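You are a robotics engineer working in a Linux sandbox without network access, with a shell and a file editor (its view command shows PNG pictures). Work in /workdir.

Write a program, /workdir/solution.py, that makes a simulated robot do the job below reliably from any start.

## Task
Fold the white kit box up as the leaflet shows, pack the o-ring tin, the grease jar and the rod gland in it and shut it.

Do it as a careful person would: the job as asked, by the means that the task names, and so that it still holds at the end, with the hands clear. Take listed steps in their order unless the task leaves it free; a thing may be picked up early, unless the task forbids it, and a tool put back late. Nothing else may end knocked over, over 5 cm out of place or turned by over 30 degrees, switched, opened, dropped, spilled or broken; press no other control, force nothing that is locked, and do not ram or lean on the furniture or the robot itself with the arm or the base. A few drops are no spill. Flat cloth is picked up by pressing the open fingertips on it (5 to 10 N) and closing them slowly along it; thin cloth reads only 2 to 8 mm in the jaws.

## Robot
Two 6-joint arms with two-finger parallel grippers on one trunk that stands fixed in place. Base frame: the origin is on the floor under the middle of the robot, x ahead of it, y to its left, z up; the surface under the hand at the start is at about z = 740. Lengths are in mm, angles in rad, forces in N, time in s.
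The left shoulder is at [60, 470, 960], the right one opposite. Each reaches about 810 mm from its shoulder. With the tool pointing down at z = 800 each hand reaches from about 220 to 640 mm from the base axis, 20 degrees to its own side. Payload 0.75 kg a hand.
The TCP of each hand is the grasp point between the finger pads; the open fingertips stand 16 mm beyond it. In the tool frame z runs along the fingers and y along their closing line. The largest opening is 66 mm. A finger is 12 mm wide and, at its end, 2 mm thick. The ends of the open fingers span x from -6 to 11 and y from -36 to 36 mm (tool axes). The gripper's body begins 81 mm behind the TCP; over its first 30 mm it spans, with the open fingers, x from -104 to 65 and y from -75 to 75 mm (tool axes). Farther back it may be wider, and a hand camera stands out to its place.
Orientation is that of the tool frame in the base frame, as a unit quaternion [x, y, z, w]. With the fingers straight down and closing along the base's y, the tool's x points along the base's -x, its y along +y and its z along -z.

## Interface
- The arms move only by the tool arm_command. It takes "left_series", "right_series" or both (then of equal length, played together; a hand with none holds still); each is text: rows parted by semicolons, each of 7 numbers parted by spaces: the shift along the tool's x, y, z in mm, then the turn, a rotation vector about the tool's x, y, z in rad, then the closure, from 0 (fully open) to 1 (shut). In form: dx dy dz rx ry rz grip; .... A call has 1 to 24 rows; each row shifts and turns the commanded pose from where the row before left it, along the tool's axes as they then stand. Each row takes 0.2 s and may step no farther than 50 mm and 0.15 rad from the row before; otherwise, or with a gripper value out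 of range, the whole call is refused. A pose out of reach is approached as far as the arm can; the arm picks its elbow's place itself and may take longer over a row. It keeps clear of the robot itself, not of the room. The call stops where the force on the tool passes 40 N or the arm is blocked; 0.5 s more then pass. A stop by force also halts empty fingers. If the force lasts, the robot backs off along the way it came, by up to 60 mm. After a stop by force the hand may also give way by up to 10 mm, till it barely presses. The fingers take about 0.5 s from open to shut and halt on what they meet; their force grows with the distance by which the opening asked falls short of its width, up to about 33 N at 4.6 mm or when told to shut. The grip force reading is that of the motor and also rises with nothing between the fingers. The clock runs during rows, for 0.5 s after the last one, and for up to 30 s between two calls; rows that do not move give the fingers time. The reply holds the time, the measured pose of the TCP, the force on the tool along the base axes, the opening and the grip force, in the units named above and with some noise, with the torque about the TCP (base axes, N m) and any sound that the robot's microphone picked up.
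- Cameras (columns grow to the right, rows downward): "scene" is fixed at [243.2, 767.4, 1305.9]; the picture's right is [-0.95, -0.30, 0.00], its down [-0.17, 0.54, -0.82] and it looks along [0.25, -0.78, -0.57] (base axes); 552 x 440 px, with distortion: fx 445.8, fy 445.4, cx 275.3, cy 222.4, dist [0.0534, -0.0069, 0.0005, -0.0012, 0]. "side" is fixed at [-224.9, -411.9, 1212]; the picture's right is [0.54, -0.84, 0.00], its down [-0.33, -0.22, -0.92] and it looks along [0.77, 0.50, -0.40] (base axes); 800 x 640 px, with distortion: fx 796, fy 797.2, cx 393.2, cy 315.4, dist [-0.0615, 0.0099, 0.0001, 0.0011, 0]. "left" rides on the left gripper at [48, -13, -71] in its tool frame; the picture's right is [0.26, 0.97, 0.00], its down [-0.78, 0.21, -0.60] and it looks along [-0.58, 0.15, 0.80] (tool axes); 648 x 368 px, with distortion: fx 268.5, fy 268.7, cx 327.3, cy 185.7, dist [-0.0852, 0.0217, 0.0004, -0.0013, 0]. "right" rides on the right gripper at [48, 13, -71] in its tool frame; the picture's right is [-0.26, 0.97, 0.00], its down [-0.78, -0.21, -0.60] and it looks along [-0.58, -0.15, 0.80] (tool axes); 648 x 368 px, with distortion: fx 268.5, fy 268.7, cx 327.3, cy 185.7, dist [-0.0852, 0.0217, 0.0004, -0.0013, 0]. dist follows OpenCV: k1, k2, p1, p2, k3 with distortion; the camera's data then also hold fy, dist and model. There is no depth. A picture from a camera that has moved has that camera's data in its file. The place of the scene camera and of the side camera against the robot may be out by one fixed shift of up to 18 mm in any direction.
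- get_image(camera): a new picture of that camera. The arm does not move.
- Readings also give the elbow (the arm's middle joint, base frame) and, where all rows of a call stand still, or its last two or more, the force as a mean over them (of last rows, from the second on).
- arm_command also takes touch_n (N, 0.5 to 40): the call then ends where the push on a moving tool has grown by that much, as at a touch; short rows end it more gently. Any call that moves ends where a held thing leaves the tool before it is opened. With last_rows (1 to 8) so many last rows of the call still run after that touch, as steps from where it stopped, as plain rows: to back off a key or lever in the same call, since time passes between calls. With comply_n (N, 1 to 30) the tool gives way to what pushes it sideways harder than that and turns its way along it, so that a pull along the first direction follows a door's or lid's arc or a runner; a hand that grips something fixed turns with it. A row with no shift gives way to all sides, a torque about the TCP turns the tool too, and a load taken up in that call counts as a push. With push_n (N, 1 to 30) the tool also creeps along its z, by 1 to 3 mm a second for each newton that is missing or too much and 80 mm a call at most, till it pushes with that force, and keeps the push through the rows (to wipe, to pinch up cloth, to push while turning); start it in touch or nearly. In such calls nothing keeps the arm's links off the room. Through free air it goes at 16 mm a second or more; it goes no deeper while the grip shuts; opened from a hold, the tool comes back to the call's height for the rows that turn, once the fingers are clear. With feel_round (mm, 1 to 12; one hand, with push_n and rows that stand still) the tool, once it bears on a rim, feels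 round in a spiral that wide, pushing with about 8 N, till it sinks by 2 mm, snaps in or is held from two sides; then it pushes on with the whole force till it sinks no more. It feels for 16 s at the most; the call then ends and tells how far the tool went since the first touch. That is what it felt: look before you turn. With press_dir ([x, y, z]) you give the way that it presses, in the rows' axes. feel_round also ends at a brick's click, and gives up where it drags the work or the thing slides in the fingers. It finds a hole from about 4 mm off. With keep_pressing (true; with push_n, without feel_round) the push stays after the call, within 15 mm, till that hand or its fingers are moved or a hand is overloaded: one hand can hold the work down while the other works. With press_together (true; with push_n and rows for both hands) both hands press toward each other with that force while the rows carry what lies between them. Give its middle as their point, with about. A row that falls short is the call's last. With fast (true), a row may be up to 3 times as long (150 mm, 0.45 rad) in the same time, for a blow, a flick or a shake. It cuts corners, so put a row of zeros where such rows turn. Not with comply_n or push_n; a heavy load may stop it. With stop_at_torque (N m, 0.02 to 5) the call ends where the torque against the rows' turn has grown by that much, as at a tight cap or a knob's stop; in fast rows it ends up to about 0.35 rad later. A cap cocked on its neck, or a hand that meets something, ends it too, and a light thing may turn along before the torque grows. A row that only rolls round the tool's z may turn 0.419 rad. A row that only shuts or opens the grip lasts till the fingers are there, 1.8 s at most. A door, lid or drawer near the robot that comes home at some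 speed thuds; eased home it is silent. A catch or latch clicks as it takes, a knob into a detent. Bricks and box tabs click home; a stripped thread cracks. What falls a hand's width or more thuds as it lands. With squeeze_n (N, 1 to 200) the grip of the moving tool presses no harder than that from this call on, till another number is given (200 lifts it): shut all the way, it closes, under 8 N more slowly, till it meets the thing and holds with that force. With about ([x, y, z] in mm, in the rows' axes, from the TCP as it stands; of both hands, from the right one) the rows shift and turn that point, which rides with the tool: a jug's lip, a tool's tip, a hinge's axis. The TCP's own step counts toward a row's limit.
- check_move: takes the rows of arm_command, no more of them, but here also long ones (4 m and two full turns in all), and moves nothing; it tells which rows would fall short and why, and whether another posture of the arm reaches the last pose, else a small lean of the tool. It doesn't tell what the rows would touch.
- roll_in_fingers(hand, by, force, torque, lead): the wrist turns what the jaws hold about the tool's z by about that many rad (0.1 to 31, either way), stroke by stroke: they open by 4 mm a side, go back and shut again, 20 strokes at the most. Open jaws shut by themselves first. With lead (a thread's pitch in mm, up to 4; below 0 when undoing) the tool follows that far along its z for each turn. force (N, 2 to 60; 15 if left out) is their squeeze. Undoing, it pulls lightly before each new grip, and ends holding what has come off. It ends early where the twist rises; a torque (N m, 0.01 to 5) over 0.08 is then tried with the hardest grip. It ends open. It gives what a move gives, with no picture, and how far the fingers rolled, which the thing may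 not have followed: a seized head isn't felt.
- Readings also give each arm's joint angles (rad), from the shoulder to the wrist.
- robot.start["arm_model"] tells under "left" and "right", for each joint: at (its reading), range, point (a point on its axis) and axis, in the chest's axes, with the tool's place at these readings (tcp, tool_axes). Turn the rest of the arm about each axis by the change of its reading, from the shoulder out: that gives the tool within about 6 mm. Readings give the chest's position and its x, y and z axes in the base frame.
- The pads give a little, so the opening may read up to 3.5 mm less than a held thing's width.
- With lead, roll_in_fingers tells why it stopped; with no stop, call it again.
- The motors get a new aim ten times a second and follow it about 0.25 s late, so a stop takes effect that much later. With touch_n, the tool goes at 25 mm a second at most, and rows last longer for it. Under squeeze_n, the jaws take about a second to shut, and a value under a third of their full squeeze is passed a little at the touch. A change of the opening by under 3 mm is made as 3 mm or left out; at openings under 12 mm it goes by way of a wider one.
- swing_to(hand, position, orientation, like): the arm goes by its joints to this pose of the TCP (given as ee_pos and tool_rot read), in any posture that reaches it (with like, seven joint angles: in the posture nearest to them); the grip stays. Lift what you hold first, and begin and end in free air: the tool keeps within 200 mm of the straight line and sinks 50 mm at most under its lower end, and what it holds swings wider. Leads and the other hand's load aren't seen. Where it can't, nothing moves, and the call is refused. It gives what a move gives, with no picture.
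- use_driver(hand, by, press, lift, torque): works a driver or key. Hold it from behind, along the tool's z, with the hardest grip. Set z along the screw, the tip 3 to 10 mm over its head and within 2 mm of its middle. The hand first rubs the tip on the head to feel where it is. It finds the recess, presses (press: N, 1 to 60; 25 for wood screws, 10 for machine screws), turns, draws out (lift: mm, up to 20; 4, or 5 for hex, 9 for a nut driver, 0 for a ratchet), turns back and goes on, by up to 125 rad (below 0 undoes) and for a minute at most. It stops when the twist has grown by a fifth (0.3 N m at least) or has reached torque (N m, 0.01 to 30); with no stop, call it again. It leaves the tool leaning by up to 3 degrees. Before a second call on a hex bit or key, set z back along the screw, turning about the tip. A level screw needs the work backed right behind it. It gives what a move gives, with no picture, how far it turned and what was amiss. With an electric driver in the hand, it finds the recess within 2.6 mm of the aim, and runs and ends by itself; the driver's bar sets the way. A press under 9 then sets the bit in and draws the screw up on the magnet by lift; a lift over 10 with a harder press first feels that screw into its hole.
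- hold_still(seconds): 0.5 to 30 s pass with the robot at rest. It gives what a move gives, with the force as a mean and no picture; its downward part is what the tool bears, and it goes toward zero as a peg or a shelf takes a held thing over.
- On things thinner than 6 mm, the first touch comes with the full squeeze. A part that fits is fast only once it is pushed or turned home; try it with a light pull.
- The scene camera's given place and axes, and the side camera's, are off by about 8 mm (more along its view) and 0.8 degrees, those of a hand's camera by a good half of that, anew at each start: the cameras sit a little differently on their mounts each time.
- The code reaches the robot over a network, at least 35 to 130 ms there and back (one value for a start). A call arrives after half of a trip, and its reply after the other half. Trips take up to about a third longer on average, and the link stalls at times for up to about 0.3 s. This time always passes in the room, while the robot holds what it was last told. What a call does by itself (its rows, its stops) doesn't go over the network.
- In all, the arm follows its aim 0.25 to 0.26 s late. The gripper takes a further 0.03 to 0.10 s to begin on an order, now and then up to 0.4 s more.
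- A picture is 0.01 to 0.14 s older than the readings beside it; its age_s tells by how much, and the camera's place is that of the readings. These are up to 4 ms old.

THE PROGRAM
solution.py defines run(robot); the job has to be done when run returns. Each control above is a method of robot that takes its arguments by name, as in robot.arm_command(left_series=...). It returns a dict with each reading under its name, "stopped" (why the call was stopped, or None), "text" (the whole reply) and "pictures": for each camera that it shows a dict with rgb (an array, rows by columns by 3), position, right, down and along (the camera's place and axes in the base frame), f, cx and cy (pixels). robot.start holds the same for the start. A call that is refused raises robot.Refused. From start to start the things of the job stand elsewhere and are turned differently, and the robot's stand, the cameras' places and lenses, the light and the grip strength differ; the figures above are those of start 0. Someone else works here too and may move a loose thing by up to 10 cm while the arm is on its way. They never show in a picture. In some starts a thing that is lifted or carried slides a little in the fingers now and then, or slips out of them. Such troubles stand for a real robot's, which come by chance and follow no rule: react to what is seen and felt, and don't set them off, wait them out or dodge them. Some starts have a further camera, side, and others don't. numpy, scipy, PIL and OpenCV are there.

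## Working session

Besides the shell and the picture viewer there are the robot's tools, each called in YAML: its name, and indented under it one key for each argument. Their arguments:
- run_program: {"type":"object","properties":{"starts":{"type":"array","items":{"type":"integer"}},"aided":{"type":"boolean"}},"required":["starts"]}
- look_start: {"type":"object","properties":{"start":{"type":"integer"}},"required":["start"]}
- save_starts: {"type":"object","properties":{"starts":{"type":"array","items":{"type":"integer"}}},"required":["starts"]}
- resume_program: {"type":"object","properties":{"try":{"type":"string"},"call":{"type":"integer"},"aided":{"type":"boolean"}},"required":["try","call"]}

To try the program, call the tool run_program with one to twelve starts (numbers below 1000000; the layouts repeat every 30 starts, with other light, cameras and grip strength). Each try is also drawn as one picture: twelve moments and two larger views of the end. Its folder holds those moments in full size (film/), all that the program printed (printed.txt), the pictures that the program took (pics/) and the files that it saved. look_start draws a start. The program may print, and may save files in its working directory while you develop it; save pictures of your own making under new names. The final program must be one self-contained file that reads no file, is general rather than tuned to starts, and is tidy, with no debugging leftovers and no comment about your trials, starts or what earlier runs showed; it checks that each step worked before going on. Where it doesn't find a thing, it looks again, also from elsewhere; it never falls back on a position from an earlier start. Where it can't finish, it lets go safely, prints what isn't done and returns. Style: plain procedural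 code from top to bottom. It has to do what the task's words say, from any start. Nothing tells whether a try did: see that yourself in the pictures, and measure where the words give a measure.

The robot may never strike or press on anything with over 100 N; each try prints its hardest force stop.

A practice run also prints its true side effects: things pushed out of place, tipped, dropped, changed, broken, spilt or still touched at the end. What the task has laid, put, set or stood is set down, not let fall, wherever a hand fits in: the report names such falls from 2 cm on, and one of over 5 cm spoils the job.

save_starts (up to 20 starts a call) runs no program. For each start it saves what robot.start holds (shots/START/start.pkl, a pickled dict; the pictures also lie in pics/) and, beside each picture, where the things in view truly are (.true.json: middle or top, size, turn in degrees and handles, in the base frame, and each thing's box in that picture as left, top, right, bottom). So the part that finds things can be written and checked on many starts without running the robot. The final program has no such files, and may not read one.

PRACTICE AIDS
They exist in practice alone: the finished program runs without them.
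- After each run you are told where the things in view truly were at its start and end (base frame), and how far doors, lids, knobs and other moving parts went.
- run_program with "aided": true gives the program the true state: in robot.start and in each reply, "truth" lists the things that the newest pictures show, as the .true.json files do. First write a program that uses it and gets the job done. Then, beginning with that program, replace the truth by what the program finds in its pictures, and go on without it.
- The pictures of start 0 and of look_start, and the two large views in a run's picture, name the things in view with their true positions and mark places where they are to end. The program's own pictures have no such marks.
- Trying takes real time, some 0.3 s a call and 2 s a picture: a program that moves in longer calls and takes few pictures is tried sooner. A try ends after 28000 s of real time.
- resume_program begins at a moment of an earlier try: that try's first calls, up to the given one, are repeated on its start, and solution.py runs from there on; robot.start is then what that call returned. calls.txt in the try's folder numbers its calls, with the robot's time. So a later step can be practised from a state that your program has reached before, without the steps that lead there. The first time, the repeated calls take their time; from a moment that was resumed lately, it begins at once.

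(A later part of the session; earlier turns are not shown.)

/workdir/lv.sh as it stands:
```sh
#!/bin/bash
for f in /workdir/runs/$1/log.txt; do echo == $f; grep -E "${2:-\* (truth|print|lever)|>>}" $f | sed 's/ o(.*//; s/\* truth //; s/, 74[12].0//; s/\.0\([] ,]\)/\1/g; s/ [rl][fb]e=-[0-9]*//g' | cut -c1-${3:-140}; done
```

```bash
cd /workdir; cat src/d_look.py src/z_dev.py; sed -n 1,200p src/e_steps.py
```

```text
# ---------------------------------------------------------------- looking

# Where the hands wait, with the box in view between their open fingers; and other poses to look from.
READY = {'left': pose(leaning(-80, 3, -15), (330, 320, 1050)), 'right': pose(leaning(58, 9, 25), (282, -210, 1005))}
ELSEWHERE = [{'left': pose(leaning(-70, 5, 0), (420, 290, 1040)), 'right': pose(leaning(62, 5, 0), (390, -190, 1040))},
             {'left': pose(leaning(-45, 0, -20), (290, 230, 1060)), 'right': pose(leaning(45, 0, 10), (290, -130, 1060))}]

# Views of the blank for calibration: a place over it (box frame), then the tool's swing, tilt and roll.
COARSE_VIEWS = [((-60, 0, 220), 0, 0, 0), ((-40, -40, 120), 0, 10, 45), ((0, 0, 130), 0, 30, -45)]
FINE_VIEWS = [((-40, -40, 120), 0, 10, 45), ((0, 0, 110), 0, 40, 110), ((-20, 0, 150), 0, 10, 0),
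              ((0, 30, 110), 0, 35, -110), ((-110, 0, 110), 40, 30, 0), ((-90, 100, 130), -20, -10, -30)]

# The right hand's views of the items: beside the box, over the box, and further round.
ITEM_VIEWS = [pose(leaning(20, -8, 10), (360, -240, 1030)), pose(leaning(60, -6, 0), (340, -70, 1000)),
              pose(leaning(10, -8, 0), (350, -380, 1030)), pose(leaning(30, -8, 0), (440, -230, 1030)),
              pose(leaning(50, -20, 0), (270, -220, 1030))]


def hand_view(hand):
    picture = take_picture(hand)
    fingers = finger_mask(picture, S.mount[hand], S.reply[hand + '_opening'])
    return as_view(picture, tool(hand) @ S.mount[hand], fingers)


def fixed_views():
    pictures = [take_picture(name) for name in S.robot.start['pictures'] if name not in HANDS]
    return [as_view(picture, camera_pose(picture), False) for picture in pictures]


def learn_from_blank(hand):
    """One Kalman step on the arms' errors and the blank's place, from a picture of the flat blank."""
    def camera(x):
        return inverse(box_at(x[24:])) @ tool(hand, x[:24]) @ S.mount[hand]

    view, x = hand_view(hand), np.r_[S.errors, box_state()]
    blue = np.exp(view['logs'][..., 2]) - 8
    light, expected = blue / np.nanpercentile(blue, 89), camera(x)
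    J = np.array([between(expected, camera(x + d)) / 1e-4 for d in np.eye(len(x)) * 1e-4]).T
    spread = J @ S.doubt @ J.T + np.diag([0.002] * 3 + [0.5] * 3) ** 2
    prior, wide = np.linalg.inv(spread), spread[0, 0] + spread[1, 1] > 0.025 ** 2
    starts = [expected, inverse(locate_box([view], S.box, S.angles)) @ view['camera']]
    fits = [fit_blank(view, light, start, prior, (20, 12, 8, 4, 3)[not wide:]) for start in starts[:1 + wide]]
    seen, information, count = max(fits, key=lambda fit: fit[2])
    surprise = between(expected, seen)
    if not wide:
        surprise = np.linalg.solve(information + prior * 1e-3, (information + prior) @ surprise)
    spread = spread + 2 * np.linalg.inv(information + prior * 1e-3)
    misfit = surprise @ np.linalg.solve(spread, surprise)
    note('calib', hand, count, surprise * (57.3, 57.3, 57.3, 1, 1, 1), 'chi %.1f' % misfit)
    if count < 40 or misfit > 60:
        return False
    aim = joints_for(hand, S.goal[hand])
    gain = S.doubt @ J.T @ np.linalg.inv(spread)
    x = x + gain @ surprise
    S.errors, S.box, S.doubt = x[:24], box_at(x[24:]), S.doubt - gain @ J @ S.doubt
    S.goal[hand] = tool_at(hand, aim)
    return True


def calibrate(views, box_doubt):
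    """Show the flat blank to each hand from several sides; whether most of the pictures fitted."""
    S.doubt[24:], S.doubt[:, 24:] = 0, 0
    S.doubt[24:, 24:] = np.diag(box_doubt) ** 2
    for hand, s in (('left', 1), ('right', -1)):
        fitted = 0
        for (x, y, z), swing, tilt, roll in views:
            point = apply(S.box, (x, y * s if y > 50 else y, z))
            point[0] = np.clip(point[0], 300, 480)
            R = leaning(heading(hand, point) + s * swing, tilt, s * roll)
            travel({hand: within_reach(hand, pose(R, point), 560)}, OPEN)
            fitted += learn_from_blank(hand)
        withdraw(hand)
        if fitted + learn_from_blank(hand) < 0.7 * len(views):
            return False
    return True


def survey():
    """Find the hand cameras' mounts and the flat blank, and calibrate the arms on it."""
    mounts = {hand: [fit_mount(hand, S.robot.start['pictures'][hand])] for hand in HANDS}
    for poses in (READY, *ELSEWHERE):
        travel(poses, OPEN)
        for hand in HANDS:
            mounts[hand].append(fit_mount(hand, take_picture(hand)))
            S.mount[hand] = max(mounts[hand], key=lambda fit: fit[1])[0]
            note('mount', hand, [m[1] for m in mounts[hand]])
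        views = [hand_view(hand) for hand in HANDS] + fixed_views()
        S.box = search_box(views, on_table(390, 120, 0), S.angles, (80, 200, 200), 25)
        S.box = search_box(views, S.box, S.angles, (12, 30, 30), 10)
        report('search')
        S.doubt = np.diag(np.r_[ARM_DOUBT, ARM_DOUBT, 0, 0, 0] ** 2)
        if calibrate(COARSE_VIEWS, (0.15, 60, 60)):
            return
        S.errors = np.zeros(24)
        for hand in HANDS:
            S.goal[hand] = tool(hand)
    raise GiveUp('finding the flat box')


def expect(name, angle):
    """Note the angle at which a crease should come to rest, for the next look to check."""
    S.angles[name] = angle
    S.unsure.add(name)


def look():
    """Find the box and the angles of its creases; where the first pictures do not settle it, look from elsewhere too."""
    sprung = {name: max(S.seen[name], 0.62 * (S.angles[name] - 10)) for name in S.unsure}
    guesses, views = [S.angles, S.seen, {**S.angles, **sprung}] if S.unsure else [S.angles], []
    for poses in (None, *ELSEWHERE):
        if poses:
            travel(poses, OPEN)
        views += [hand_view(hand) for hand in HANDS]
        box, angles, found = fit_box(views, S.box, guesses, S.unsure, S.locked)
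        judge(box, angles, found)
        if found > 0.8:
            break
    if poses:
        travel(READY, OPEN)
    if found < 0.6:
        raise GiveUp('finding the box')
    S.box, S.angles, S.seen, S.unsure = box, angles, dict(angles), set()


def glance(hand):
    """On the way down, make sure that the box still lies where it was seen."""
    views = [hand_view(hand)]
    fits = [refine_box(views, box, S.seen, {}, (7, 4, 3))[0] for box in (S.box, locate_box(views, S.box, S.seen))]
    stayed, moved = (support(views, box, S.seen)[0].sum() for box in fits)
    if np.linalg.norm(between(S.box, fits[int(moved > stayed + 20)])[3:]) > 12 and max(stayed, moved) > 15:
        raise Failed('the box has been moved')


def find_items():
    """Look with the right hand, from one place after another, till all the items are found."""
    best, S.table_views = {name: (0, None) for name in ITEMS}, []
    for T in ITEM_VIEWS:
        travel({'right': T}, OPEN)
        S.table_views.append(hand_view('right'))
        for name in ITEMS:
            best[name] = max(best[name], spot_item(S.table_views[-1], name, (450, -150), 280), key=lambda fit: fit[0])
        if min(fit for fit, _ in best.values()) > 0.7:
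            break
    travel({'right': READY['right']})
    judge_items(best)
    for name, (fit, point) in best.items():
        if fit < 0.5:
            raise GiveUp('finding the ' + name)
        S.items[name] = point


def bare_table(point):
    """How much of the table round a point has been seen to be bare."""
    colours = np.array([from_above(view, point, 44, TABLE)[1] for view in S.table_views])
    redness, yellowness, darkness = np.moveaxis(colours, -1, 0)
    return ((redness > 0.03) & (redness + yellowness > 0.17) & (yellowness < 0.42) & (darkness < 1)).any(0).mean()


# ================================================================ development hooks (not in the final program)
import os, pickle, time, traceback
np.set_printoptions(precision=1, suppress=True, linewidth=220)
D = SimpleNamespace(out=None, calls=0, log=[], truth={}, fresh=set(), data=[])
def note(*a): print('#%d' % D.calls, *a, file=D.out, flush=True)
def short(n): return ''.join(w[0] for w in n.split())
def take_truth(r):
    for t in r.get('truth') or []:
        n = t['name'].replace('white kit box ', ''); D.truth[n] = t; D.fresh.add(n)
    now = {t['name'].replace('white kit box ', ''): t for t in r.get('truth') or []}
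    for s in (1, -1):
        for e in (1, -1):
            if side(s) not in now and ear(s, e) in now and 'white kit box' in now:
                p = apply(inverse(true_box()), now[ear(s, e)]['pivot']); a = np.array(now[ear(s, e)]['axis']) @ true_box()[:3, :3]
                a = a * np.sign(a[0] * (p[0] - s * SIDE_X) + a[2] * (p[2] - 1.35))
                D.truth[side(s)] = dict(now=float(np.degrees(np.arctan2(a[2], s * a[0])))); D.fresh.add(side(s))
def true_box():
    b = D.truth['white kit box']; return on_table(*b['centre'][:2], b['yaw'])
def state(): return {k: v for k, v in vars(S).items() if k not in ('robot', 'reply', 'table_views')}
class Spy:
    def __init__(s, robot): s.r = robot; s.start = robot.start; s.Refused = robot.Refused
    def arm_command(s, **k):
        r = s.r.arm_command(**k); D.calls += 1
        D.data.append({a: v for a, v in r.items() if a not in ('pictures', 'truth', 'text')})
        extra = [l for l in r['text'].split('\n') if not l.startswith(('left_', 'right_', 'time_s', 'chest', 'left joints', 'right joints', 'truth', 'stops so far'))]
        if extra: note('>>', extra)
        return r
    def hold_still(s, **k): D.calls += 1; return s.r.hold_still(**k)
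    def get_image(s, camera):
        r = s.r.get_image(camera=camera); D.calls += 1; take_truth(r); p = dict(r['pictures'][camera])
        p['rgb'] = cv2.imencode('.png', p['rgb'])[1]
        D.log.append(dict(call=D.calls, tag=[f.name for f in traceback.extract_stack()[-6:-1]], cam=camera, pic=p, truth=r.get('truth'), S=pickle.dumps(state()),
                          reply={k: v for k, v in S.reply.items() if k not in ('pictures', 'truth', 'arm_model')}))
        return r
_play = play
def play(paths, yielding=False):
    who = [f.name for f in traceback.extract_stack()[-4:-1] if f.name not in ('work', 'until', '<lambda>')]
    try: _play(paths, yielding)
    finally:
        for h in paths:
            T, G, B = tool(h), S.goal[h], S.box if S.box is not None else np.eye(4)
            note('   ', '/'.join(who), h[0], 't=%.0f' % S.reply['time_s'], 'at', apply(inverse(B), T[:3, 3]), 'err', B[:3, :3].T @ (T[:3, 3] - G[:3, 3]), 'F', S.reply[h + '_wrist_force'], 'op', S.reply[h + '_opening'], 'd %d' % stretch(h, G))
def checkpoint(name):
    name += '2' * os.path.exists(name + '.pkl'); pickle.dump((state(), D.truth, D.calls), open(name + '.pkl', 'wb')); note('* saved', name)
def restore(path):
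    st, D.truth, D.calls = pickle.load(open(path, 'rb')); vars(S).update(st)
def report(tag=''):
    b = D.truth.get('white kit box')
    if b: note('* truth', tag, b['centre'], b['yaw'], b['tilt'], ' '.join('%s=%.0f' % (short(n), D.truth[n]['now']) for n in PANELS if n in D.fresh and abs(D.truth[n].get('now', 0)) > 1.5),
               ' '.join('%s(%.0f,%.0f,%.0f|%s)' % (n[0], *D.truth[n]['centre'], D.truth[n].get('tilt')) for n in ITEMS if n in D.fresh))
    D.fresh = set()
_print = print
def print(*a, **k):
    _print(*a, **k)
    if 'file' not in k: note('* print', *a)
def wrap(main):
    def run(robot):
        D.out = open('log.txt', 'w'); take_truth(robot.start); t0 = time.time()
        try: main(Spy(robot))
        except BaseException: note('* crash', traceback.format_exc()); raise
        finally:
            note('* end', 'sim %.0f real %.0f' % (S.reply['time_s'], time.time() - t0), time.ctime(t0))
            pickle.dump(D.log, open('log.pkl', 'wb')); pickle.dump(D.data, open('data.pkl', 'wb'))
    return run
def restore_at(run, call):
    L = [e for e in pickle.load(open('/workdir/runs/%s/log.pkl' % run, 'rb')) if e['call'] <= call]
    assert L[-1]['call'] == call
    vars(S).update(pickle.loads(L[-1]['S'])); D.calls = call; D.cams = ['scene']
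    for e in L[-3:]: take_truth(e)

def fingers(s, hand):
    take_picture(hand); B = true_box(); out = hand
    for h in (hand,):
        T = inverse(B) @ tool(h); w = S.reply[h + '_opening']
        P = np.array([min([apply(T, TIP + (x, u * w / 2, 0)) for x in (-4.9, 4.9)], key=lambda p: p[2]) for u in (1, -1)]); P = P[np.argsort(P[:, 0] * s)]
        out += ' [%.1f %.1f|%.1f %.1f] w%.1f g%.0f F%.0f' % (P[0, 0] * s - SIDE_X, P[0, 2], P[1, 0] * s - SIDE_X, P[1, 2], w, S.reply[h + '_grip_force'], np.linalg.norm(S.reply[h + '_wrist_force']))
    note('* lever', out, D.truth[side(s)]['now'])
def peek(cam='scene'):
    D.fresh = set(); take_picture(cam); report('peek')
def resume_from(run, call):
    restore_at(run, call); S.box = true_box()
    for e in pickle.load(open('/workdir/runs/%s/log.pkl' % run, 'rb')):
        if call - 3 < e['call'] <= call: take_truth(e)
    for n in PANELS:
        if n in D.fresh and n != 'floor': S.angles[n] = D.truth[n]['now']
def auto_resume(robot, pattern):
    """Find the picture call of an earlier run that this resume begins at, and restore the state that followed it."""
    import glob
    S.robot, S.reply = robot, robot.start; best = []
    for f in glob.glob('/workdir/runs/%s/log.pkl' % pattern):
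        for e in pickle.load(open(f, 'rb')):
            r = e['reply']; dt = robot.start['time_s'] - r['time_s']
            if -1 < dt < 40: best.append((sum(np.linalg.norm(np.subtract(r[h + '_ee_pos'], robot.start[h + '_ee_pos'])) for h in HANDS) + dt / 10 - e['call'] * 1e-6, f.split('/')[-2], e['call']))
    _, run, call = min(best); note('* from', run, call, _)
    resume_from(run, call); S.reply = robot.start

def tabs(tag):
    D.fresh = set(); take_picture('scene')
    if not all(n in D.fresh for n in FRONT_PANELS): take_picture('right')
    a = {n: D.truth[n]['now'] for n in FRONT_PANELS}
    T = inverse(true_box()) @ tool('right'); w = S.reply['right_opening']
    P = np.array([apply(T, TIP + (0, u * w / 2, 0))[1:] for u in (1, -1)]); P = P[np.argsort(-P[:, 0])]
    note('* tabs', tag, list(a.values()), 'tab', apply(panel_pose('inner wall', a), (0, -201.4, 1.35))[1:], 'op', w, S.reply['right_grip_force'], 'tips', P[0], P[1], S.clicks, 'box', true_box()[:2, 3])

def judge(box, angles, found):
    est = ' '.join('%s=%.0f' % (short(n), angles[n]) + ('(%.0f)' % D.truth[n]['now'] if n in D.fresh and abs(D.truth[n]['now'] - angles[n]) > 3 else '') for n in NAMES[1:]
                   if n in S.unsure or abs(angles[n] - S.seen[n]) > 4 or (n in D.fresh and abs(D.truth[n]['now'] - angles[n]) > 6))
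    off = 'off %.1f %.0f %.0f' % tuple(between(true_box(), box)[2:5] * (57.3, 1, 1)) if 'white kit box' in D.fresh else ''
    note('* look', '%.0f %.0f %.1f' % (box[0, 3], box[1, 3], np.degrees(np.arctan2(box[1, 0], box[0, 0]))), 'q%.2f' % found, off, est); D.fresh = set()
def judge_items(best):
    note('* items', *['%s%.2f(%.0f,%.0f)' % (n[0], f, *p[:2]) + ('e%.0f,%.0f' % tuple(p[:2] - D.truth[n]['centre'][:2]) if n in D.truth else '') for n, (f, p) in best.items() if p is not None])
_fingers, _tabs, _peek = fingers, tabs, peek
def fingers(s, hand): note('* lever', hand, S.reply[hand + '_opening'], S.reply[hand + '_grip_force'])
def tabs(tag): note('* tabs', tag, S.reply['right_opening'], S.reply['right_grip_force'], S.clicks, apply(inverse(S.box) @ tool('right'), TIP))
def peek(cam='scene'): pass


# ---------------------------------------------------------------- moves that many steps share

# Where on the table (x, y, turn) the arms reach best for each part of the job.
NEAR_SIDE_PLACE, FAR_SIDE_PLACE, FRONT_PLACE = (435, 40, 0), (343, 18, 0), (370, 25, 0)
LID_PLACE, PACKING_PLACE = (355, 55, -15), (365, -10, -15)


def until(done, step, what, tries=4, checks=(look,)):
    """Do a step and check it, as often as it takes to work."""
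    S.vigour = 1.0
    for _ in range(tries):
        if done():
            return
        try:
            step()
        except Failed as reason:
            print('%s: %s; trying again' % (what, reason))
            let_go()
        for check in checks:
            check()
    if not done():
        raise GiveUp(what)


def withdraw(*hands):
    """Straight up, then to the waiting poses."""
    for hand in hands:
        move(hand, [within_reach(hand, raised(S.goal[hand], max(15, TABLE + 120 - S.goal[hand][2, 3])))], 20)
    travel({hand: READY[hand] for hand in hands}, OPEN)


def let_go():
    """Loosen the jaws and draw the hands back out of whatever they were doing."""
    for _ in range(3):
        try:
            busy = [hand for hand in HANDS if np.linalg.norm(S.goal[hand][:3, 3] - READY[hand][:3, 3]) > 20]
            for hand in busy:
                play({hand: [row(within_reach(hand, tool(hand), 600), S.opening[hand])]}, yielding=True)
                if S.reply[hand + '_opening'] > 0.5:
                    jaws(hand, min(OPEN, S.reply[hand + '_opening'] + 14), squeeze_n=200)
                move(hand, [within_reach(hand, backed(S.goal[hand], 55))], 12)
            if busy:
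                withdraw(*busy)
            return
        except Failed as reason:
            print('drawing back: %s' % reason)


def come_down(hand, T, opening):
    travel({hand: raised(T, max(20, TABLE + 120 - T[2, 3]))}, opening)
    glance(hand)
    move(hand, [T], 20)


def smooth(keys, step=6):
    """Rows that lead through key rows in small steps."""
    path = [keys[0]]
    for (A, opening_a, force_a), (B, opening_b, force_b) in zip(keys, keys[1:]):
        poses = line(A, B, step, 0.08)
        for T, u in zip(poses, np.arange(1, len(poses) + 1) / len(poses)):
            path.append(row(T, opening_a + (opening_b - opening_a) * u, force_a + (force_b - force_a) * u))
    return path


def from_box(path):
    return [row(S.box @ T, opening, S.box[:3, :3] @ force) for T, opening, force in path]


def here(hand):
    return row(inverse(S.box) @ S.goal[hand], S.opening[hand])


def work(hand, path, brace=0.0, yielding=False):
    """Follow rows given in the box frame. With brace, the hand that holds the box down leans against the push."""
    paths = {hand: from_box(path)}
    if brace:
        helper = other(hand)
        S.drift[helper] = np.zeros(6)
        paths[helper] = [row(S.goal[helper], S.opening[helper], -S.pressure * UP - brace * force * (1, 1, 0))
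                         for _, _, force in paths[hand]]
    play(paths, yielding)


def tip_at(R, point):
    return pose(R, np.asarray(point, float) - R @ TIP)


def on_card(R, x, y):
    """The pose at which the shut fingertips touch flat card with their lowest corner."""
    return tip_at(R, (x, y, CARD + abs(R[2, 0]) * TIP_WIDTH / 2 + abs(R[2, 1]) * 2.1))


def hold_down(hand, T, force):
    """Press the shut fingertips on the card at a pose in the box frame."""
    T = S.box @ T
    come_down(hand, raised(T, 10), 0)
    play({hand: [row(raised(T, z), 0) for z in (6, 3, 0)] + [row(T, 0, -force * k * UP) for k in (0.2, 0.5, 1, 1)]})
    S.pressure, S.anchor = force, apply(tool(hand), TIP)


def follow(hand):
    """The box goes where the fingertips that hold it down have gone."""
    tip = apply(tool(hand), TIP)
    S.box, S.anchor = shift(*(tip - S.anchor)[:2]) @ S.box, tip


def pinch(hand, what, least, most):
    if not least <= jaws(hand, 0) <= most:
        raise Failed('the jaws missed the %s' % what)


def cramped(T):
    """By how much the hand's body at a low pose comes too near the robot's own front."""
    corners = [(x, s * y, z) for x, y, z in ((65, 22, -66), (65, 22, -92), (32, 75, -81), (-32, 75, -81)) for s in (1, -1)]
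    return max(0, 205 - apply(T, corners)[:, 0].min())


def lies_at(place, within=12):
    off = between(on_table(*place), S.box)
    return np.linalg.norm(off[3:]) < within and abs(off[2]) < within / 200


# ---------------------------------------------------------------- sliding the blank

def places_toward(place):
    a, b = box_state(), np.array([np.radians(place[2]), *place[:2]])
    count = int(max(np.linalg.norm(b[1:] - a[1:]) / 10, abs(b[0] - a[0]) * 25)) + 3
    return [box_at(state) for state in np.linspace(a, a + 1.08 * (b - a), count)]


def dragging_poses(hand, places):
    """Poses of a fingertip that rides on the blank through places, at a spot that the arm reaches well."""
    def riding(point, tilt):
        return raised(on_card(leaning(heading(hand, point), tilt), *point[:2]), TABLE)

    def least_tilt(point):
        return next((tilt for tilt in range(40) if stretch(hand, riding(point, tilt)) < 510), 40)

    choices, front = [], (-115, -60, -170) if S.angles['front wall'] < 5 else (0,)
    for x in (0, -55, 55):
        for y in (front if hand == 'right' else (200, 150, 260)):
            points = np.array([apply(B, (x, y, 0)) for B in places])
            tilts = np.linspace(least_tilt(points[0]), least_tilt(points[-1]), len(points))
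            poses = [riding(point, tilt) for point, tilt in zip(points, tilts)]
            far = max(0, max(stretch(hand, T) for T in poses) - 520)
            tight = max(cramped(T) for T in poses) + max(0, points[:, 0].max() - 520)
            choices.append((3 * len(choices) + tilts.max() + far + 3 * tight, poses))
    return min(choices, key=lambda choice: choice[0])[1]


def slide_blank(place):
    places, paths = places_toward(place), {}
    for hand in ('right', 'left'):
        poses = dragging_poses(hand, places)
        way = poses[-1][:3, 3] - poses[0][:3, 3]
        force = -8 * UP + 3 * way / (np.linalg.norm(way) + 2)
        hold_down(hand, inverse(S.box) @ poses[0], 8)
        paths[hand] = [row(T, 0, force) for T in poses + poses[-1:]] + [row(poses[-1], 0, -6 * UP)]
    play(paths)
    S.box = places[-1]
    withdraw(*HANDS)


def blank_lies_at(place):
    """Whether the blank is where the next move needs it; if not, it is slid there, to be looked at again."""
    if lies_at(place):
        return True
    slide_blank(place)
    return False


# ---------------------------------------------------------------- the side walls

def hinge(point, outward, ahead, tilt, skew):
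    """A crease of the floor, and how the open hand stands astride it: tilted along it toward ahead."""
    outward, ahead = np.array([*outward, 0.0]), np.array([*ahead, 0.0])
    return SimpleNamespace(point=np.array([*point, 0.0]), outward=outward, ahead=ahead, tilt=tilt, skew=skew,
                           outer=np.sign(np.cross(UP, ahead) @ outward))


def astride(crease, lean):
    """Tool axes astride a crease, leaning outward so that the outer finger is the lower."""
    return (rz(crease.skew * crease.outer) @ turn(np.cross(UP, crease.outward), lean)
            @ turn(np.cross(crease.ahead, UP), crease.tilt) @ pointing(-UP, np.cross(UP, crease.ahead)))


def finger_corner(crease, R, offset):
    """From the TCP to the lower corner of the fingertip that stands at an offset outward."""
    corners = [R @ (TIP + (x, crease.outer * offset, 0)) for x in (-TIP_WIDTH / 2, TIP_WIDTH / 2)]
    return min(corners, key=lambda corner: corner[2])


def outer_tip(crease, r, z, lean, push=0.0, lift=0.0, opening=OPEN):
    """A row with the outer fingertip r out from the crease and z up, pushing inward and lifting."""
    R = astride(crease, lean)
    T = pose(R, crease.point + r * crease.outward + z * UP - finger_corner(crease, R, opening / 2))
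    return row(T, opening, lift * UP - push * crease.outward)
```

```bash
cd /workdir; sed -n 200,560p src/e_steps.py
```

```text
def take_edge(hand, crease):
    """Slide the outer fingertip along the table to the side's cut edge, set the inner one on the floor, and squeeze."""
    keys = ((6, 7, 6, 0, 0), (6, 3, 6, 0, 0), (6, 0, 6, 0, 1), (6, 0, 6, 0, 2), (3, 0, 6, 2, 2), (0, 0, 6, 2, 2), (-3, 0, 6, 2, 2),
            (-3, 0, 6, 2, 2), (-3, 0, 4, 2, 2), *((-3, 0, 2.3, 2, down) for down in (4, 7, 10, 12, 13.5, 13.5)))
    work(hand, [outer_tip(crease, WALL + r, z, lean, push, -down) for r, z, lean, push, down in keys])
    jaws(hand, 46, 1, squeeze_n=9)


def lever(creases, angles, heights=(0,), efforts=(1,)):
    """Turn hands (hand -> crease) about their inner fingertips, which press on the floor."""
    paths = {hand: [] for hand in creases}
    for hand, crease in creases.items():
        for angle, z, effort in np.broadcast(angles, heights, efforts):
            R = astride(crease, 2.3 - angle)
            T = pose(R, crease.point - 16 * crease.outward + (CARD + z) * UP - finger_corner(crease, R, -OPEN / 2))
            paths[hand] += from_box([row(T, S.opening[hand], -effort * (14 * UP + 1.5 * crease.outward))])
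    play(paths, yielding=True)


def leave_edge(creases, angle):
    lever(creases, angle, 0, (0.8, 0.6, 0.4))
    S.opening.update({hand: min(OPEN, S.reply[hand + '_opening'] + 1) for hand in creases})
    lever(creases, angle, (0, 5, 12), 0)
    for hand in creases:
        jaws(hand, OPEN, 1, squeeze_n=200)


def lever_up(s):
    """One hand lifts the side a little by its cut edge, so that both get a full hold on that edge.
    Turning both then bends the crease, and the side stays off the table."""
    creases = {hand: hinge((s * SIDE_X, e * 74), (s, 0), (0, -e), 23 - e, 4) for hand, e in zip(HANDS, (1, -1))}
    first = {'left': creases['left']}
    for hand in HANDS:
        come_down(hand, S.box @ outer_tip(creases[hand], WALL + 6, 12, 6)[0], OPEN)
    take_edge('left', creases['left'])
    expect(side(s), 16)
    lever(first, (1, 3, 5, 7.5))
    fingers(s, 'left')
    take_edge('right', creases['right'])
    leave_edge(first, 7.5)
    take_edge('left', creases['left'])
    fingers(s, 'right')
    lever(creases, np.linspace(1, 28, 14))
    fingers(s, 'left')
    fingers(s, 'right')
    wait(2)
    leave_edge(creases, 28)
    withdraw(*HANDS)


def fold_over(hand, crease, angle, weight, shove):
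    """Push a side up from its angle and far past upright, so that it springs back to upright."""
    def over(a, lean, push, lift):
        r, z = 0.76 * WALL * polar(a)
        return outer_tip(crease, r, z + CARD, lean, push, lift, 30)

    if angle < 40:
        keys = [outer_tip(crease, WALL + 10, 12, 12), outer_tip(crease, WALL + 6, 2.5, 12),
                outer_tip(crease, WALL * 0.88, 2.5, 12), outer_tip(crease, WALL * 0.75, WALL * 0.3, 12, 2),
                outer_tip(crease, WALL * 0.4, WALL * 0.5, 12, 3, 0, 48)]
    else:
        r = WALL * polar(angle)[0]
        keys = [outer_tip(crease, r + 24, WALL * 0.6, 12), outer_tip(crease, r * 0.5 + 6, WALL * 0.6, 12, 2, 0, 48)]
    come_down(hand, S.box @ keys[0][0], OPEN)
    follow(other(hand))
    keys += [over(a, 12 + (a - 90) * 0.2, *(polar(a)[::-1] * a / 33)) for a in (90, 104, 118, 132)]
    work(hand, smooth(keys), 0.5)
    follow(other(hand))
    path = [over(132 + 18 * u, 21, shove, -4 - weight * u) for u in np.linspace(0, 1, 7)]
    work(hand, path, 0.5)
    wait(4)
    keys = [outer_tip(crease, r, z, lean, opening=opening) for r, z, lean, opening in
            ((-WALL * 0.4, WALL * 0.65, 18, 30), (0, WALL * 0.8, 15, 30), (18, WALL * 0.8, 10, 40), (18, WALL + 25, 5, 40))]
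    work(hand, smooth(path[-1:] + keys, 12), 0.3)


def stand_side(s):
    hand, angle = 'right' if s < 0 else 'left', S.angles[side(s)]
    if s < 0:
        crease, weight, shove = hinge((-SIDE_X, -20), (-1, 0), (0, 1), 20, 4), 12, 2.5
        hold_down('left', on_card(ry(-10) @ rx(-36) @ rz(115) @ DOWN, 35, 10), 16)
    else:
        crease, weight, shove = hinge((SIDE_X, 40), (1, 0), (0, -1), 38, 4), 10, 0
        hold_down('right', on_card(ry(-11) @ rx(34) @ rz(17) @ DOWN, -35, 10), 16)
    expect(side(s), 88)
    expect(ear(s, 1), -32)
    expect(ear(s, -1), -32)
    fold_over(hand, crease, angle, weight, shove)
    withdraw(hand, other(hand))


def raise_side(s):
    flat = S.angles[side(s)] < 8
    if blank_lies_at(NEAR_SIDE_PLACE if s < 0 else FRONT_PLACE if flat else FAR_SIDE_PLACE):
        lever_up(s) if flat else stand_side(s)


# ---------------------------------------------------------------- the ears

def edge_grip(name, angles, point, toward, flip):
    """The pose (box frame) that takes a panel by its faces at a point, the fingers pointing along it."""
    R = pointing(np.array([*toward, 0.0]), flip * UP)
    return panel_pose(name, angles) @ pose(R, (*point, CARD / 2) - R[:, 0] * TIP[0])


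def ear_grip(s, e, angle, radius, depth):
    angles = {side(s): np.clip(S.angles[side(s)], 86, 90), ear(s, e): angle}
    return edge_grip(ear(s, e), angles, (s * (147.5 - depth), e * (83.3 + radius)), (-s, 0), -e)


def take_from_above(hand, T, opening, what, least=0.8, most=5):
    T = S.box @ T
    come_down(hand, raised(T, 42), opening)
    move(hand, [T], 12)
    pinch(hand, what, least, most)


def turn_ear(s, e):
    if not blank_lies_at(FAR_SIDE_PLACE if s > 0 else FRONT_PLACE):
        return
    hand, helper = ('left', 'right') if e > 0 else ('right', 'left')
    x, y, tilt = (45, -120, 30) if e > 0 else (0, 200, 10)
    hold_down(helper, on_card(S.box[:3, :3].T @ leaning(heading(helper, apply(S.box, (x, y, 0))), tilt), x, y), 12)
    angle = max(S.angles[ear(s, e)], -8 if s < 0 else -22)
    take_from_above(hand, ear_grip(s, e, angle, 45, 4), 58, 'ear')
    expect(ear(s, e), 89)
    work(hand, [row(ear_grip(s, e, a, 45, 4), 0) for a in np.linspace(angle, 157, int((157 - angle) / 8) + 2)])
    wait(4)
    work(hand, [row(ear_grip(s, e, a, 45, 4), 0) for a in np.linspace(157, 90, 9)])
    jaws(hand, 26)
    withdraw(hand, helper)


# ---------------------------------------------------------------- the front wall

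FRONT = hinge((0, -END_Y), (0, -1), (1, 0), 12, 0)
FRONT_PANELS = ('front wall', 'wall top', 'inner wall')


def rolled():
    """How far the inner wall is turned against the front wall."""
    return S.angles['wall top'] + S.angles['inner wall']


def hold_floor():
    hold_down('left', on_card(rx(-30) @ pointing(-UP, np.array([0.0, 1.0, 0.0])), 0, 40), 14)


def tip_tray():
    """Tip the tray forward by an ear: that bends the front wall's crease, and the wall then stays off the table."""
    grip = ear_grip(-1, -1, S.angles[ear(-1, -1)] - 3, 34, 16)
    take_from_above('right', grip, 36, 'ear')
    expect('front wall', 16)
    path = [about((0, -END_Y, CARD / 2), rx(a)) @ grip for a in np.linspace(0, 40, 12)]
    work('right', [row(T, 0, -2 * UP) for T in path])
    wait(1)
    work('right', [row(T, 0) for T in path[::-1]])
    jaws('right', 33)
    withdraw('right')


def stand_front_wall():
    """Slip a finger under the front wall and push it upright; it springs back half way."""
    crease = hinge((0, -END_Y), (0, -1), (1, 0), 12, 4)
    keys = [outer_tip(crease, *key) for key in ((122, 12, 12), (116, 6, 15), (98, 6, 20), (90, 28, 20), (68, 45, 20, 1),
                                                (30, 45, 12, 2), (0, 45, 6, 3))]
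    hold_floor()
    come_down('right', S.box @ keys[0][0], OPEN)
    expect('front wall', 47)
    work('right', smooth(keys, 8), 0.3)
    wait(1)
    keys = keys[-1:] + [outer_tip(crease, *key) for key in ((45, 45, 12), (80, 75, 12), (80, 125, 12), (160, 125, 20))]
    work('right', smooth(keys, 15), 0.3)
    withdraw('right', 'left')


def break_wall_top():
    """Take the inner wall by its faces and bend the crease at the top of the front wall."""
    def holding(wall, top, distance=37, opening=0, push=0.0):
        R = astride(FRONT, 90 - wall - top)
        r, z = 52.9 * polar(wall) + distance * polar(wall + top)
        T = pose(R, FRONT.point + r * FRONT.outward + (z + CARD / 2) * UP - R[:, 0] * TIP[0])
        return row(T, opening, -push * (polar(wall)[0] * FRONT.outward + polar(wall)[1] * UP))

    wall, top = S.angles['front wall'], rolled()
    hold_floor()
    travel({'right': S.box @ holding(wall, top, 100)[0]}, 46)
    move('right', [S.box @ holding(wall, top)[0]])
    pinch('right', 'inner wall', 0.8, 5)
    expect('front wall', 41)
    expect('wall top', 48)
    expect('inner wall', 1)
    path = [holding(wall + (70 - wall) * u, top, push=12 * u) for u in (0.25, 0.5, 0.75, 1)]
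    path += [holding(70, top + (42 - top) * u, push=12) for u in np.linspace(0, 1, 8)]
    work('right', path + [holding(70 - 45 * u, 42 + 55 * u, push=12 - 9 * u) for u in np.linspace(0, 1, 9)], 0.3)
    wait(3)
    work('right', [holding(25 + 18 * u, 97 - 47 * u) for u in np.linspace(0, 1, 6)])
    jaws('right', 40)
    move('right', [S.box @ holding(43, 50, 97)[0]])
    withdraw('right', 'left')


def inner_tip(r, z, lean, opening, push=0.0, down=0.0):
    """A row with the inner fingertip r out from the front crease and z up."""
    R = astride(FRONT, lean)
    T = pose(R, FRONT.point + r * FRONT.outward + z * UP - R @ (TIP - (0, FRONT.outer * opening / 2, 0)))
    return row(T, opening, -down * UP - push * FRONT.outward)


def roll_inner_wall():
    """The outer finger stands the front wall up while the inner one rolls the inner wall over the ears."""
    keys = [inner_tip(*key) for key in (
        (70, 78, 32, 56), (20, 76, 32, 56, 1), (-10, 68, 32, 56, 2), (-45, 66, 32, 56, 3), (-42, 50, 22, 48, 2, 3),
        (-39, 34, 12, 43, 1, 4), (-33, 22, 5, 37, 0, 4), (-30, 14, 0, 33, 0, 2), (-31, 5, 0, 34, 0, 3))]
    hold_floor()
    travel({'right': S.box @ raised(keys[0][0], 42)}, 56)
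    move('right', [S.box @ keys[0][0]], 20)
    follow('left')
    for name in FRONT_PANELS:
        expect(name, 90)
    work('right', smooth(keys[:4]), 0.3, yielding=True)
    tabs('up')
    work('right', smooth(keys[3:7], 3), 0.3, yielding=True)
    tabs('over')
    work('right', smooth(keys[6:], 3) + keys[-1:] * 2, yielding=True)
    tabs('low')
    play({'left': [row(raised(S.goal['left'], z), 0) for z in (0, 5, 15, 30)]}, yielding=True)
    pinch_layers()
    withdraw('left')
    catch_tabs()


def straddle_front_wall():
    """Come down round both layers of a front wall whose tabs are not home."""
    keys = [inner_tip(-57, 11, 0, OPEN), inner_tip(-24, 11, 0, 34)]
    come_down('right', raised(S.box @ keys[0][0], 55), OPEN)
    for name in FRONT_PANELS:
        expect(name, 90)
    move('right', [S.box @ keys[0][0]], 8)
    work('right', smooth(keys, 2), yielding=True)
    pinch_layers()
    catch_tabs()


def pinch_layers():
    """Shut the jaws on both layers; where the tabs stick on the floor, easing off lets them ride up."""
    for _ in range(6):
        if jaws('right', 0, 6) < 11:
            break
        tabs('stuck')
        jaws('right', S.reply['right_opening'] + 5)
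        wait(2)
    tabs('pinched')


def catch_tabs():
    """Slide the eased jaws down the two layers: that draws the tabs into the floor's slots."""
    for squeeze in (14, 8):
        closed = jaws('right', 0, 6, squeeze_n=squeeze) < 11
    _, y, z = apply(inverse(S.box) @ tool('right'), TIP)
    S.box = S.box @ shift(y=y - WALL_Y)
    for down in (3, 6, 9, 12):
        if closed and not S.clicks:
            T = tip_at(astride(FRONT, 0), (0, WALL_Y, max(4, z - down * 0.7)))
            work('right', [row(T, 0, -down * UP)] * 2, yielding=True)
            tabs('drawn %d' % down)
    play({'right': [row(tool('right'), 0)] * 2}, yielding=True)
    jaws('right', S.reply['right_opening'] + 8, squeeze_n=200)
    move('right', [raised(S.goal['right'], 7)], 4, 1)
    jaws('right', OPEN)
    move('right', [raised(S.goal['right'], 80)])
    if closed:
        seat_tabs()
    withdraw('right')


def seat_tabs():
    """Push on top of the front wall, harder and harder, till the tabs are right home."""
    top = tip_at(leaning(90), (0, WALL_Y + 2, WALL + CARD + 1))
    travel({'right': S.box @ raised(top, 30)}, 0)
    work('right', [row(raised(top, z), 0) for z in (20, 12, 6, 3, 0)] + [row(top, 0, -4 * UP)])
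    S.drift['right'][2] *= -0.7
    for down in (9, 13, 16, 19, 22):
        work('right', [row(top, 0, -down * UP)] * 2)
        note('* pressed', down, S.clicks)
        if (S.clicks and down >= 16) or np.linalg.norm(S.reply['right_wrist_force']) > 31:
            break


def latched():
    """The tabs have clicked, and the front wall, which would spring back by itself, stays up."""
    return S.clicks > 0 and S.angles['front wall'] > 78


def fold_front_wall():
    wall = S.angles['front wall']
    if not lies_at(FRONT_PLACE, 35):
        slide_blank(FRONT_PLACE)
    elif wall > 75 and rolled() > 115:
        straddle_front_wall()
    elif rolled() > 30:
        roll_inner_wall()
    elif wall > 33:
        break_wall_top()
    elif wall > 9:
        stand_front_wall()
    else:
        tip_tray()


# ---------------------------------------------------------------- the back wall, the wings and the flap

def wall_grip(x, tilt):
    return tip_at(ry(-tilt) @ DOWN, (x, WALL_Y, 18))


def take_front_wall(hand, x, tilt):
    take_from_above(hand, wall_grip(x, tilt), 40, 'front wall', 5, 13)


def leave_front_wall(hand):
    jaws(hand, 33)
    withdraw(hand)


def carry_box(place):
    take_front_wall('right', 0, 12)
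    target = on_table(*place) @ wall_grip(0, 12)
    move('right', [raised(S.goal['right'], 3), raised(target, 3), target], 12, 1)
    S.box = on_table(*place)
    leave_front_wall('right')


def raise_back_wall():
    """Tip the tray onto its back while the lid lies on the table; the back wall then stays well up."""
    take_front_wall('left', -15, 8)
    expect('back wall', 33)
    expect('lid', -1)
    path = [about((0, END_Y, CARD / 2), rx(-a)) @ wall_grip(-15, 8) for a in np.linspace(0, 92, 24)]
    work('left', [row(T, 0, -2 * UP) for T in path])
    wait(3)
    work('left', [row(T, 0) for T in path[::-1]])
    leave_front_wall('left')


def lid_panel_grip(name, angle):
    angles = {**S.angles, name: angle}
    if name == 'lid flap':
        return edge_grip(name, angles, (0, 333), polar(-80), -1)
    s = 1 if name == wing(1) else -1
    return edge_grip(name, angles, (s * 129.5, 274), polar(-90 - s * np.interp(angle, (105, 140), (4, 26))), s)


def bend(name, farthest, rest):
    """Take a wing or the flap by its faces and bend it so far that it springs back to rest."""
    angle = S.angles[name]
    T = S.box @ lid_panel_grip(name, angle)
    travel({'left': pose(leaning(-90, 35), (390, 350, 1000))}, 46)
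    travel({'left': backed(T, 60)})
```

```bash
cd /workdir; sed -n 560,870p src/e_steps.py
```

```text
    travel({'left': backed(T, 60)})
    move('left', [T], 12)
    pinch('left', name, 0.8, 5)
    expect(name, rest)
    work('left', [row(lid_panel_grip(name, a), 0) for a in np.linspace(angle, farthest, int((farthest - angle) / 6) + 3)])
    wait(4)
    work('left', [row(lid_panel_grip(name, a), 0) for a in np.linspace(farthest, rest, 10)])
    jaws('left', 26)
    move('left', [backed(S.goal['left'], 70)], 20)


# name: how far it is bent, where it comes to rest, the least angle that will do
LID_BENDS = {wing(1): (168, 91, 85), wing(-1): (168, 91, 85), 'lid flap': (124, 70, 60)}


def unbent():
    return [name for name, (_, _, least) in LID_BENDS.items() if S.angles[name] < least]


def bend_wings_and_flap():
    take_front_wall('right', 0, 12)
    for name in unbent():
        bend(name, *LID_BENDS[name][:2])
    travel({'left': pose(leaning(-90, 35), (390, 350, 1000))})
    travel({'left': READY['left']}, OPEN)
    leave_front_wall('right')


# ---------------------------------------------------------------- the tin, the jar and the gland

def item_grip(point, direction, tilt):
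    """The right hand's pose round an item that stands on point (x, y, z), the fingertips just clear of the ground."""
    R = leaning(direction, tilt)
    return pose(R, np.asarray(point, float) + 11 * UP - R @ (TIP[0], 0, 9))


def best_grip(name):
    """Direction and tilt: as upright as the reach allows, with the fingers clear of the other items."""
    point, choices = S.items[name], []
    for swing in (0, 20, -20, 40, -40, 60, -60, 80, -80):
        direction = heading('right', point) + swing
        fingers = [point[:2] + r * polar(direction + 90) for r in (-42, 42)]
        room = min(np.linalg.norm(f - p[:2]) - ITEMS[n][0] / 2 for f in fingers for n, p in S.items.items() if n != name)
        for tilt in range(8, 45, 4):
            T = item_grip(point, direction, tilt)
            strain = max(0, 20 - room) + max(0, stretch('right', T) - 570) + cramped(T)
            choices.append((abs(swing) / 20 + tilt / 2 + strain, direction, tilt))
    return min(choices)[1:]


def look_down_on(name, T):
    """From above a pose that would grip an item, see just where it stands; gives how far off that is."""
    travel({'right': raised(T, 90) @ shift(x=20)}, OPEN)
    fit, point = spot_item(hand_view('right'), name, S.items[name], 110)
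    judge_items({name: (fit, point)})
    if fit < 0.55:
        raise Failed('the %s is not where it should be' % name)
    off, S.items[name] = np.linalg.norm(point - S.items[name]), point
    return off


def pick_up(name):
    """Take an item in the right hand; gives the hand's tilt."""
    for _ in range(4):
        direction, tilt = best_grip(name)
        if look_down_on(name, item_grip(S.items[name], direction, tilt)) < 15:
            break
    T = item_grip(S.items[name], direction, tilt)
    move('right', [raised(T, 50), T], 12)
    if abs(jaws('right', 0, 5) - ITEMS[name][0] + 1.5) > 5:
        raise Failed('the jaws missed the %s' % name)
    return tilt


def carrying_height(T):
    """Just enough to clear the other items, and the box's walls once they stand."""
    x, y, _ = abs(apply(inverse(S.box), T[:3, 3]))
    return np.interp(max(x - SIDE_X, y - END_Y), (55, 95), (72 if S.locked else 36, 36))


def put_down(name, point, direction, tilt):
    """Carry the held item to a point and set it down there."""
    start, T = S.goal['right'], item_grip(point, direction, tilt)
    path = [raised(P, start[2, 3] - P[2, 3] + carrying_height(P)) for P in [start] + by_joints('right', T)]
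    move('right', path[:-1], 18)
    travel({'right': path[-1]})
    if S.reply['right_opening'] < ITEMS[name][0] - 8:
        raise Failed('the %s slipped out' % name)
    move('right', [raised(T, 10)])
    move('right', [raised(T, -1)], 4, 1)
    jaws('right', min(OPEN, ITEMS[name][0] + 11))
    S.items[name] = np.array([*point[:2], TABLE])
    move('right', [raised(T, 75)])
    look_down_on(name, T)
    withdraw('right')


def too_far(point):
    return stretch('right', item_grip(point, heading('right', point), 8)) > 570


def in_the_way(name):
    point, margin = S.items[name], ITEMS[name][0] / 2 + 10
    swept = [apply(inverse(B), point) for B in places_toward(NEAR_SIDE_PLACE)]
    return point[1] > -205 - margin or any(abs(p[0]) < 150 + margin and p[1] > -202 - margin for p in swept)


def parking_place(name):
    """A bare spot on the table beside the work, clear of the other items."""
    choices = []
    for x in range(320, 600, 15):
        for y in range(-262, -400, -15):
            point = np.array([x, y, TABLE])
            room = min(np.linalg.norm(point - p) for n, p in S.items.items() if n != name)
            cost = np.linalg.norm(point - S.items[name]) / 30 + max(0, 95 - room)
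            choices.append((cost + 100 * too_far(point + (15, 0, 0)) + 100 * max(0, 0.8 - bare_table(point)), x, y))
    return np.array([*min(choices)[1:], TABLE])


def park(name):
    point = parking_place(name)
    tilt = pick_up(name)
    directions = heading('right', point) + np.arange(0, 90, 10)
    wrists = np.degrees([backward('right', item_grip(point, direction, tilt))[3:5] for direction in directions])
    put_down(name, point, directions[np.argmax((abs(wrists[:, 0]) < 95) & (wrists[:, 1] > 24))], tilt)


def in_box(name):
    x, y, _ = apply(inverse(S.box), S.items[name])
    return abs(x) < 85 and abs(y) < 75


def packing_place(name):
    """The item's own place on the box's floor, or the nearest one that the other items leave free."""
    diameter, _, own = ITEMS[name]
    others = [(apply(inverse(S.box), S.items[n])[:2], (ITEMS[n][0] + diameter) / 2) for n in ITEMS if n != name and in_box(n)]

    def cost(place):
        crowded = sum(max(0, apart + 4 - np.linalg.norm(np.subtract(place, p) * (1, 0.75))) for p, apart in others)
        return 20 * crowded + np.linalg.norm(np.subtract(place, own))

    return apply(S.box, (*min([own] + [(x, y) for x in range(-52, 53, 4) for y in range(-28, 29, 4)], key=cost), CARD))


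def pack(name):
    if too_far(S.items[name]):
        park(name)
    else:
        tilt = pick_up(name)
        put_down(name, packing_place(name), np.degrees(box_state()[0]), tilt)


# ---------------------------------------------------------------- shutting

BACK = hinge((0, END_Y), (0, 1), (1, 0), 0, 0)
FACING_FRONT = rx(46) @ rz(-90) @ DOWN


def lean_over(lid):
    return min(68, 90 - lid + 17 * polar(lid)[1])


def behind_lid(wall, lid, reach, lean, push=0.0):
    """A row with the left hand's upper fingertip behind the lid, at a reach from its crease."""
    _, y, z = apply(panel_pose('lid', {'back wall': wall, 'lid': lid}), (0, 139.4 + reach, -1))
    across, rise = OPEN * polar(lean)
    return outer_tip(BACK, y - END_Y + across, z - rise, lean, push)


def over_lid(lid, push=0.0, down=0.0):
    """A row with the left hand astride the lid's crease: one fingertip behind the back wall, one on the lid."""
    return outer_tip(BACK, CARD / 2, 36, lean_over(lid), push, -down)


def before_front(y, z):
    """The right hand's pose with both open fingertips toward the front wall."""
    return S.box @ tip_at(FACING_FRONT, (0, y, z))


def on_flap(lid, flap, push=0.0):
    """A row with the upper corners of the right hand's open fingertips on the flap."""
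    point = apply(panel_pose('lid flap', {'back wall': 90, 'lid': lid, 'lid flap': flap}), (0, 330.6, 1.6))
    return row(tip_at(FACING_FRONT, point - FACING_FRONT[:, 0] * TIP_WIDTH / 2), OPEN, (0, push, 0))


def swing_lid_over():
    """The left hand stands the back wall up and lowers the lid most of the way, while the right one backs the box."""
    wall, lid = S.angles['back wall'], S.angles['lid']
    for name in ('back wall', 'lid', 'lid flap', wing(1), wing(-1)):
        expect(name, 90)
    stop = before_front(-89, 36)
    travel({'right': raised(backed(stop, 40), 40)}, OPEN)
    move('right', [backed(stop, 15), stop], 10)
    reach = 135 if lid < 20 else 42
    start = S.box @ behind_lid(wall - 900 / (reach + WALL), lid, reach, 68)[0]
    travel({'left': pose(leaning(-90, 35), (390, 380, 1000))}, OPEN)
    travel({'left': backed(start, 55)})
    move('left', [start])
    work('left', [behind_lid(wall + (90 - wall) * u, lid, reach + (52 - reach) * u ** 2, 68 + (lean_over(lid) - 68) * u, 3 * u)
                  for u in np.linspace(0, 1, 22)])
    peek()
    work('left', smooth([here('left')] + [over_lid(a, 2, 3) for a in np.linspace(max(30, min(lid + 5, 69)), 69, 10)], 4))
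    S.pressure = 3


def tuck_flap():
    """The right fingertips bend the flap inward and draw it down behind the front wall; the left hand backs the box."""
    move('right', [before_front(-122, 42), before_front(-122, 92)], 10)
    peek()
    work('right', [on_flap(69, a, max(0, a - 70) / 11) for a in np.linspace(52, 110, 13)], 0.7)
    peek()
    play({'left': from_box([over_lid(a, 3, 4) for a in np.linspace(69, 80, 9)]),
          'right': from_box([on_flap(a, 110, 3.5) for a in np.linspace(69, 77.5, 9)])})
    peek()
    play({'left': from_box([over_lid(81, 3 - k, 7) for k in np.linspace(0, 3, 9)]),
          'right': from_box(smooth([on_flap(77.5, 110, 3.5), row(inverse(S.box) @ before_front(-100, 68), OPEN)], 4))})
    work('left', [over_lid(a, 0, 8) for a in (82, 84, 84)])
    lag = tool('left')[2, 3] - S.goal['left'][2, 3]
    note('* lag', lag)
    peek()
    if lag > 2:
        raise Failed('the flap does not go in')


def shut_lid():
    swing_lid_over()
    checkpoint('over')
    tuck_flap()
    work('left', [over_lid(a, 0, 9) for a in (86, 88, 90, 90)])
    wait(3)
    peek()
    move('left', [backed(S.goal['left'], 40)], 5)
    move('right', [backed(S.goal['right'], 30)])
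    withdraw('left', 'right')


# ---------------------------------------------------------------- the job

def begin(robot):
    S.robot, S.reply, S.clicks, S.vigour = robot, robot.start, 0, 1.0
    S.errors, S.box, S.items = np.zeros(24), None, {}
    S.angles, S.seen, S.unsure, S.locked = dict.fromkeys(NAMES, 0.0), dict.fromkeys(NAMES, 0.0), set(), set()
    S.drift, S.command, S.goal, S.trust, S.opening, S.mount = {}, {}, {}, {}, {}, {}
    for hand in HANDS:
        start_afresh(hand)
        S.command[hand], S.trust[hand], S.opening[hand] = pose(DOWN, S.command[hand][:3, 3]), 2, OPEN


def clear_the_way():
    def blocking():
        return sorted((S.items[name][1], name) for name in ITEMS if in_the_way(name) or too_far(S.items[name]))

    find_items()
    until(lambda: not blocking(), lambda: park(blocking()[0][1]), 'making room for the blank', 8, (find_items,))
    look()


def fold_tray():
    until(lambda: lies_at(NEAR_SIDE_PLACE), lambda: slide_blank(NEAR_SIDE_PLACE), 'sliding the blank into reach')
    calibrate(FINE_VIEWS, (0.02, 4, 4))
    checkpoint('fine')
    for s in (-1, 1):
        until(lambda: S.angles[side(s)] > 82, lambda: raise_side(s), 'folding up the ' + side(s), 12)
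    checkpoint('sides')
    for s in (1, -1):
        for e in (1, -1):
            until(lambda: S.angles[ear(s, e)] > 78, lambda: turn_ear(s, e), 'turning in the ' + ear(s, e), 7)
    checkpoint('ears')
    until(latched, fold_front_wall, 'rolling the front wall', 13)
    S.locked = {name for name in NAMES if name != 'back wall' and 'lid' not in name}
    for angles in (S.angles, S.seen):
        angles.update(dict.fromkeys(S.locked, 89.7))
    checkpoint('front')


def fold_lid():
    until(lambda: lies_at(LID_PLACE), lambda: carry_box(LID_PLACE), 'moving the box into reach')
    until(lambda: S.angles['back wall'] > 26, raise_back_wall, 'folding up the back wall')
    checkpoint('back')
    until(lambda: not unbent(), bend_wings_and_flap, 'folding in the wings and the flap')
    checkpoint('lid')


def pack_and_shut():
    until(lambda: lies_at(PACKING_PLACE), lambda: carry_box(PACKING_PLACE), 'moving the box to the items')
    find_items()
    for name in (*ITEMS, *ITEMS):
        until(lambda: in_box(name), lambda: pack(name), 'packing the ' + name, 5, (look, find_items))
    checkpoint('packed')
    until(lambda: S.angles['back wall'] + S.angles['lid'] > 175, shut_lid, 'shutting the lid')


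def run(robot):
    begin(robot)
    try:
        survey()
        checkpoint('coarse')
        clear_the_way()
        fold_tray()
        fold_lid()
        pack_and_shut()
        print('The box is folded, packed and shut.')
    except (Failed, GiveUp) as reason:
        let_go()
        print('Not done: %s, and the steps after it.' % reason)
```

```bash
cd /workdir; ls runs | tail -8; ./lv.sh '091_start78' | head -80; ls runs/091_start78 runs/091_start78/film; ls shots | head -50
```

```text
090_start54
090_start55
090_start56
090_start57
091_start48
091_start58
091_start59
091_start78
== /workdir/runs/091_start78/log.txt
#7 search [295, 168] 42 0 
#96 >> ['heard: thud']
#99 * print making room for the blank: the o-ring tin is not where it should be; trying again
#145 * print Not done: finding the box, and the steps after it.
runs/091_start78:
calls.txt
coarse.pkl
data.pkl
film
film.png
log.pkl
log.txt
pics
printed.txt
solution.py

runs/091_start78/film:
00_0s.png
01_18s.png
02_29s.png
03_48s.png
04_66s.png
05_86s.png
06_98s.png
07_120s.png
08_147s.png
09_173s.png
10_194s.png
11_232s.png
0
1
10
11
12
13
14
15
16
17
18
19
2
20
21
22
23
24
25
26
27
28
29
3
4
5
6
7
8
9
```

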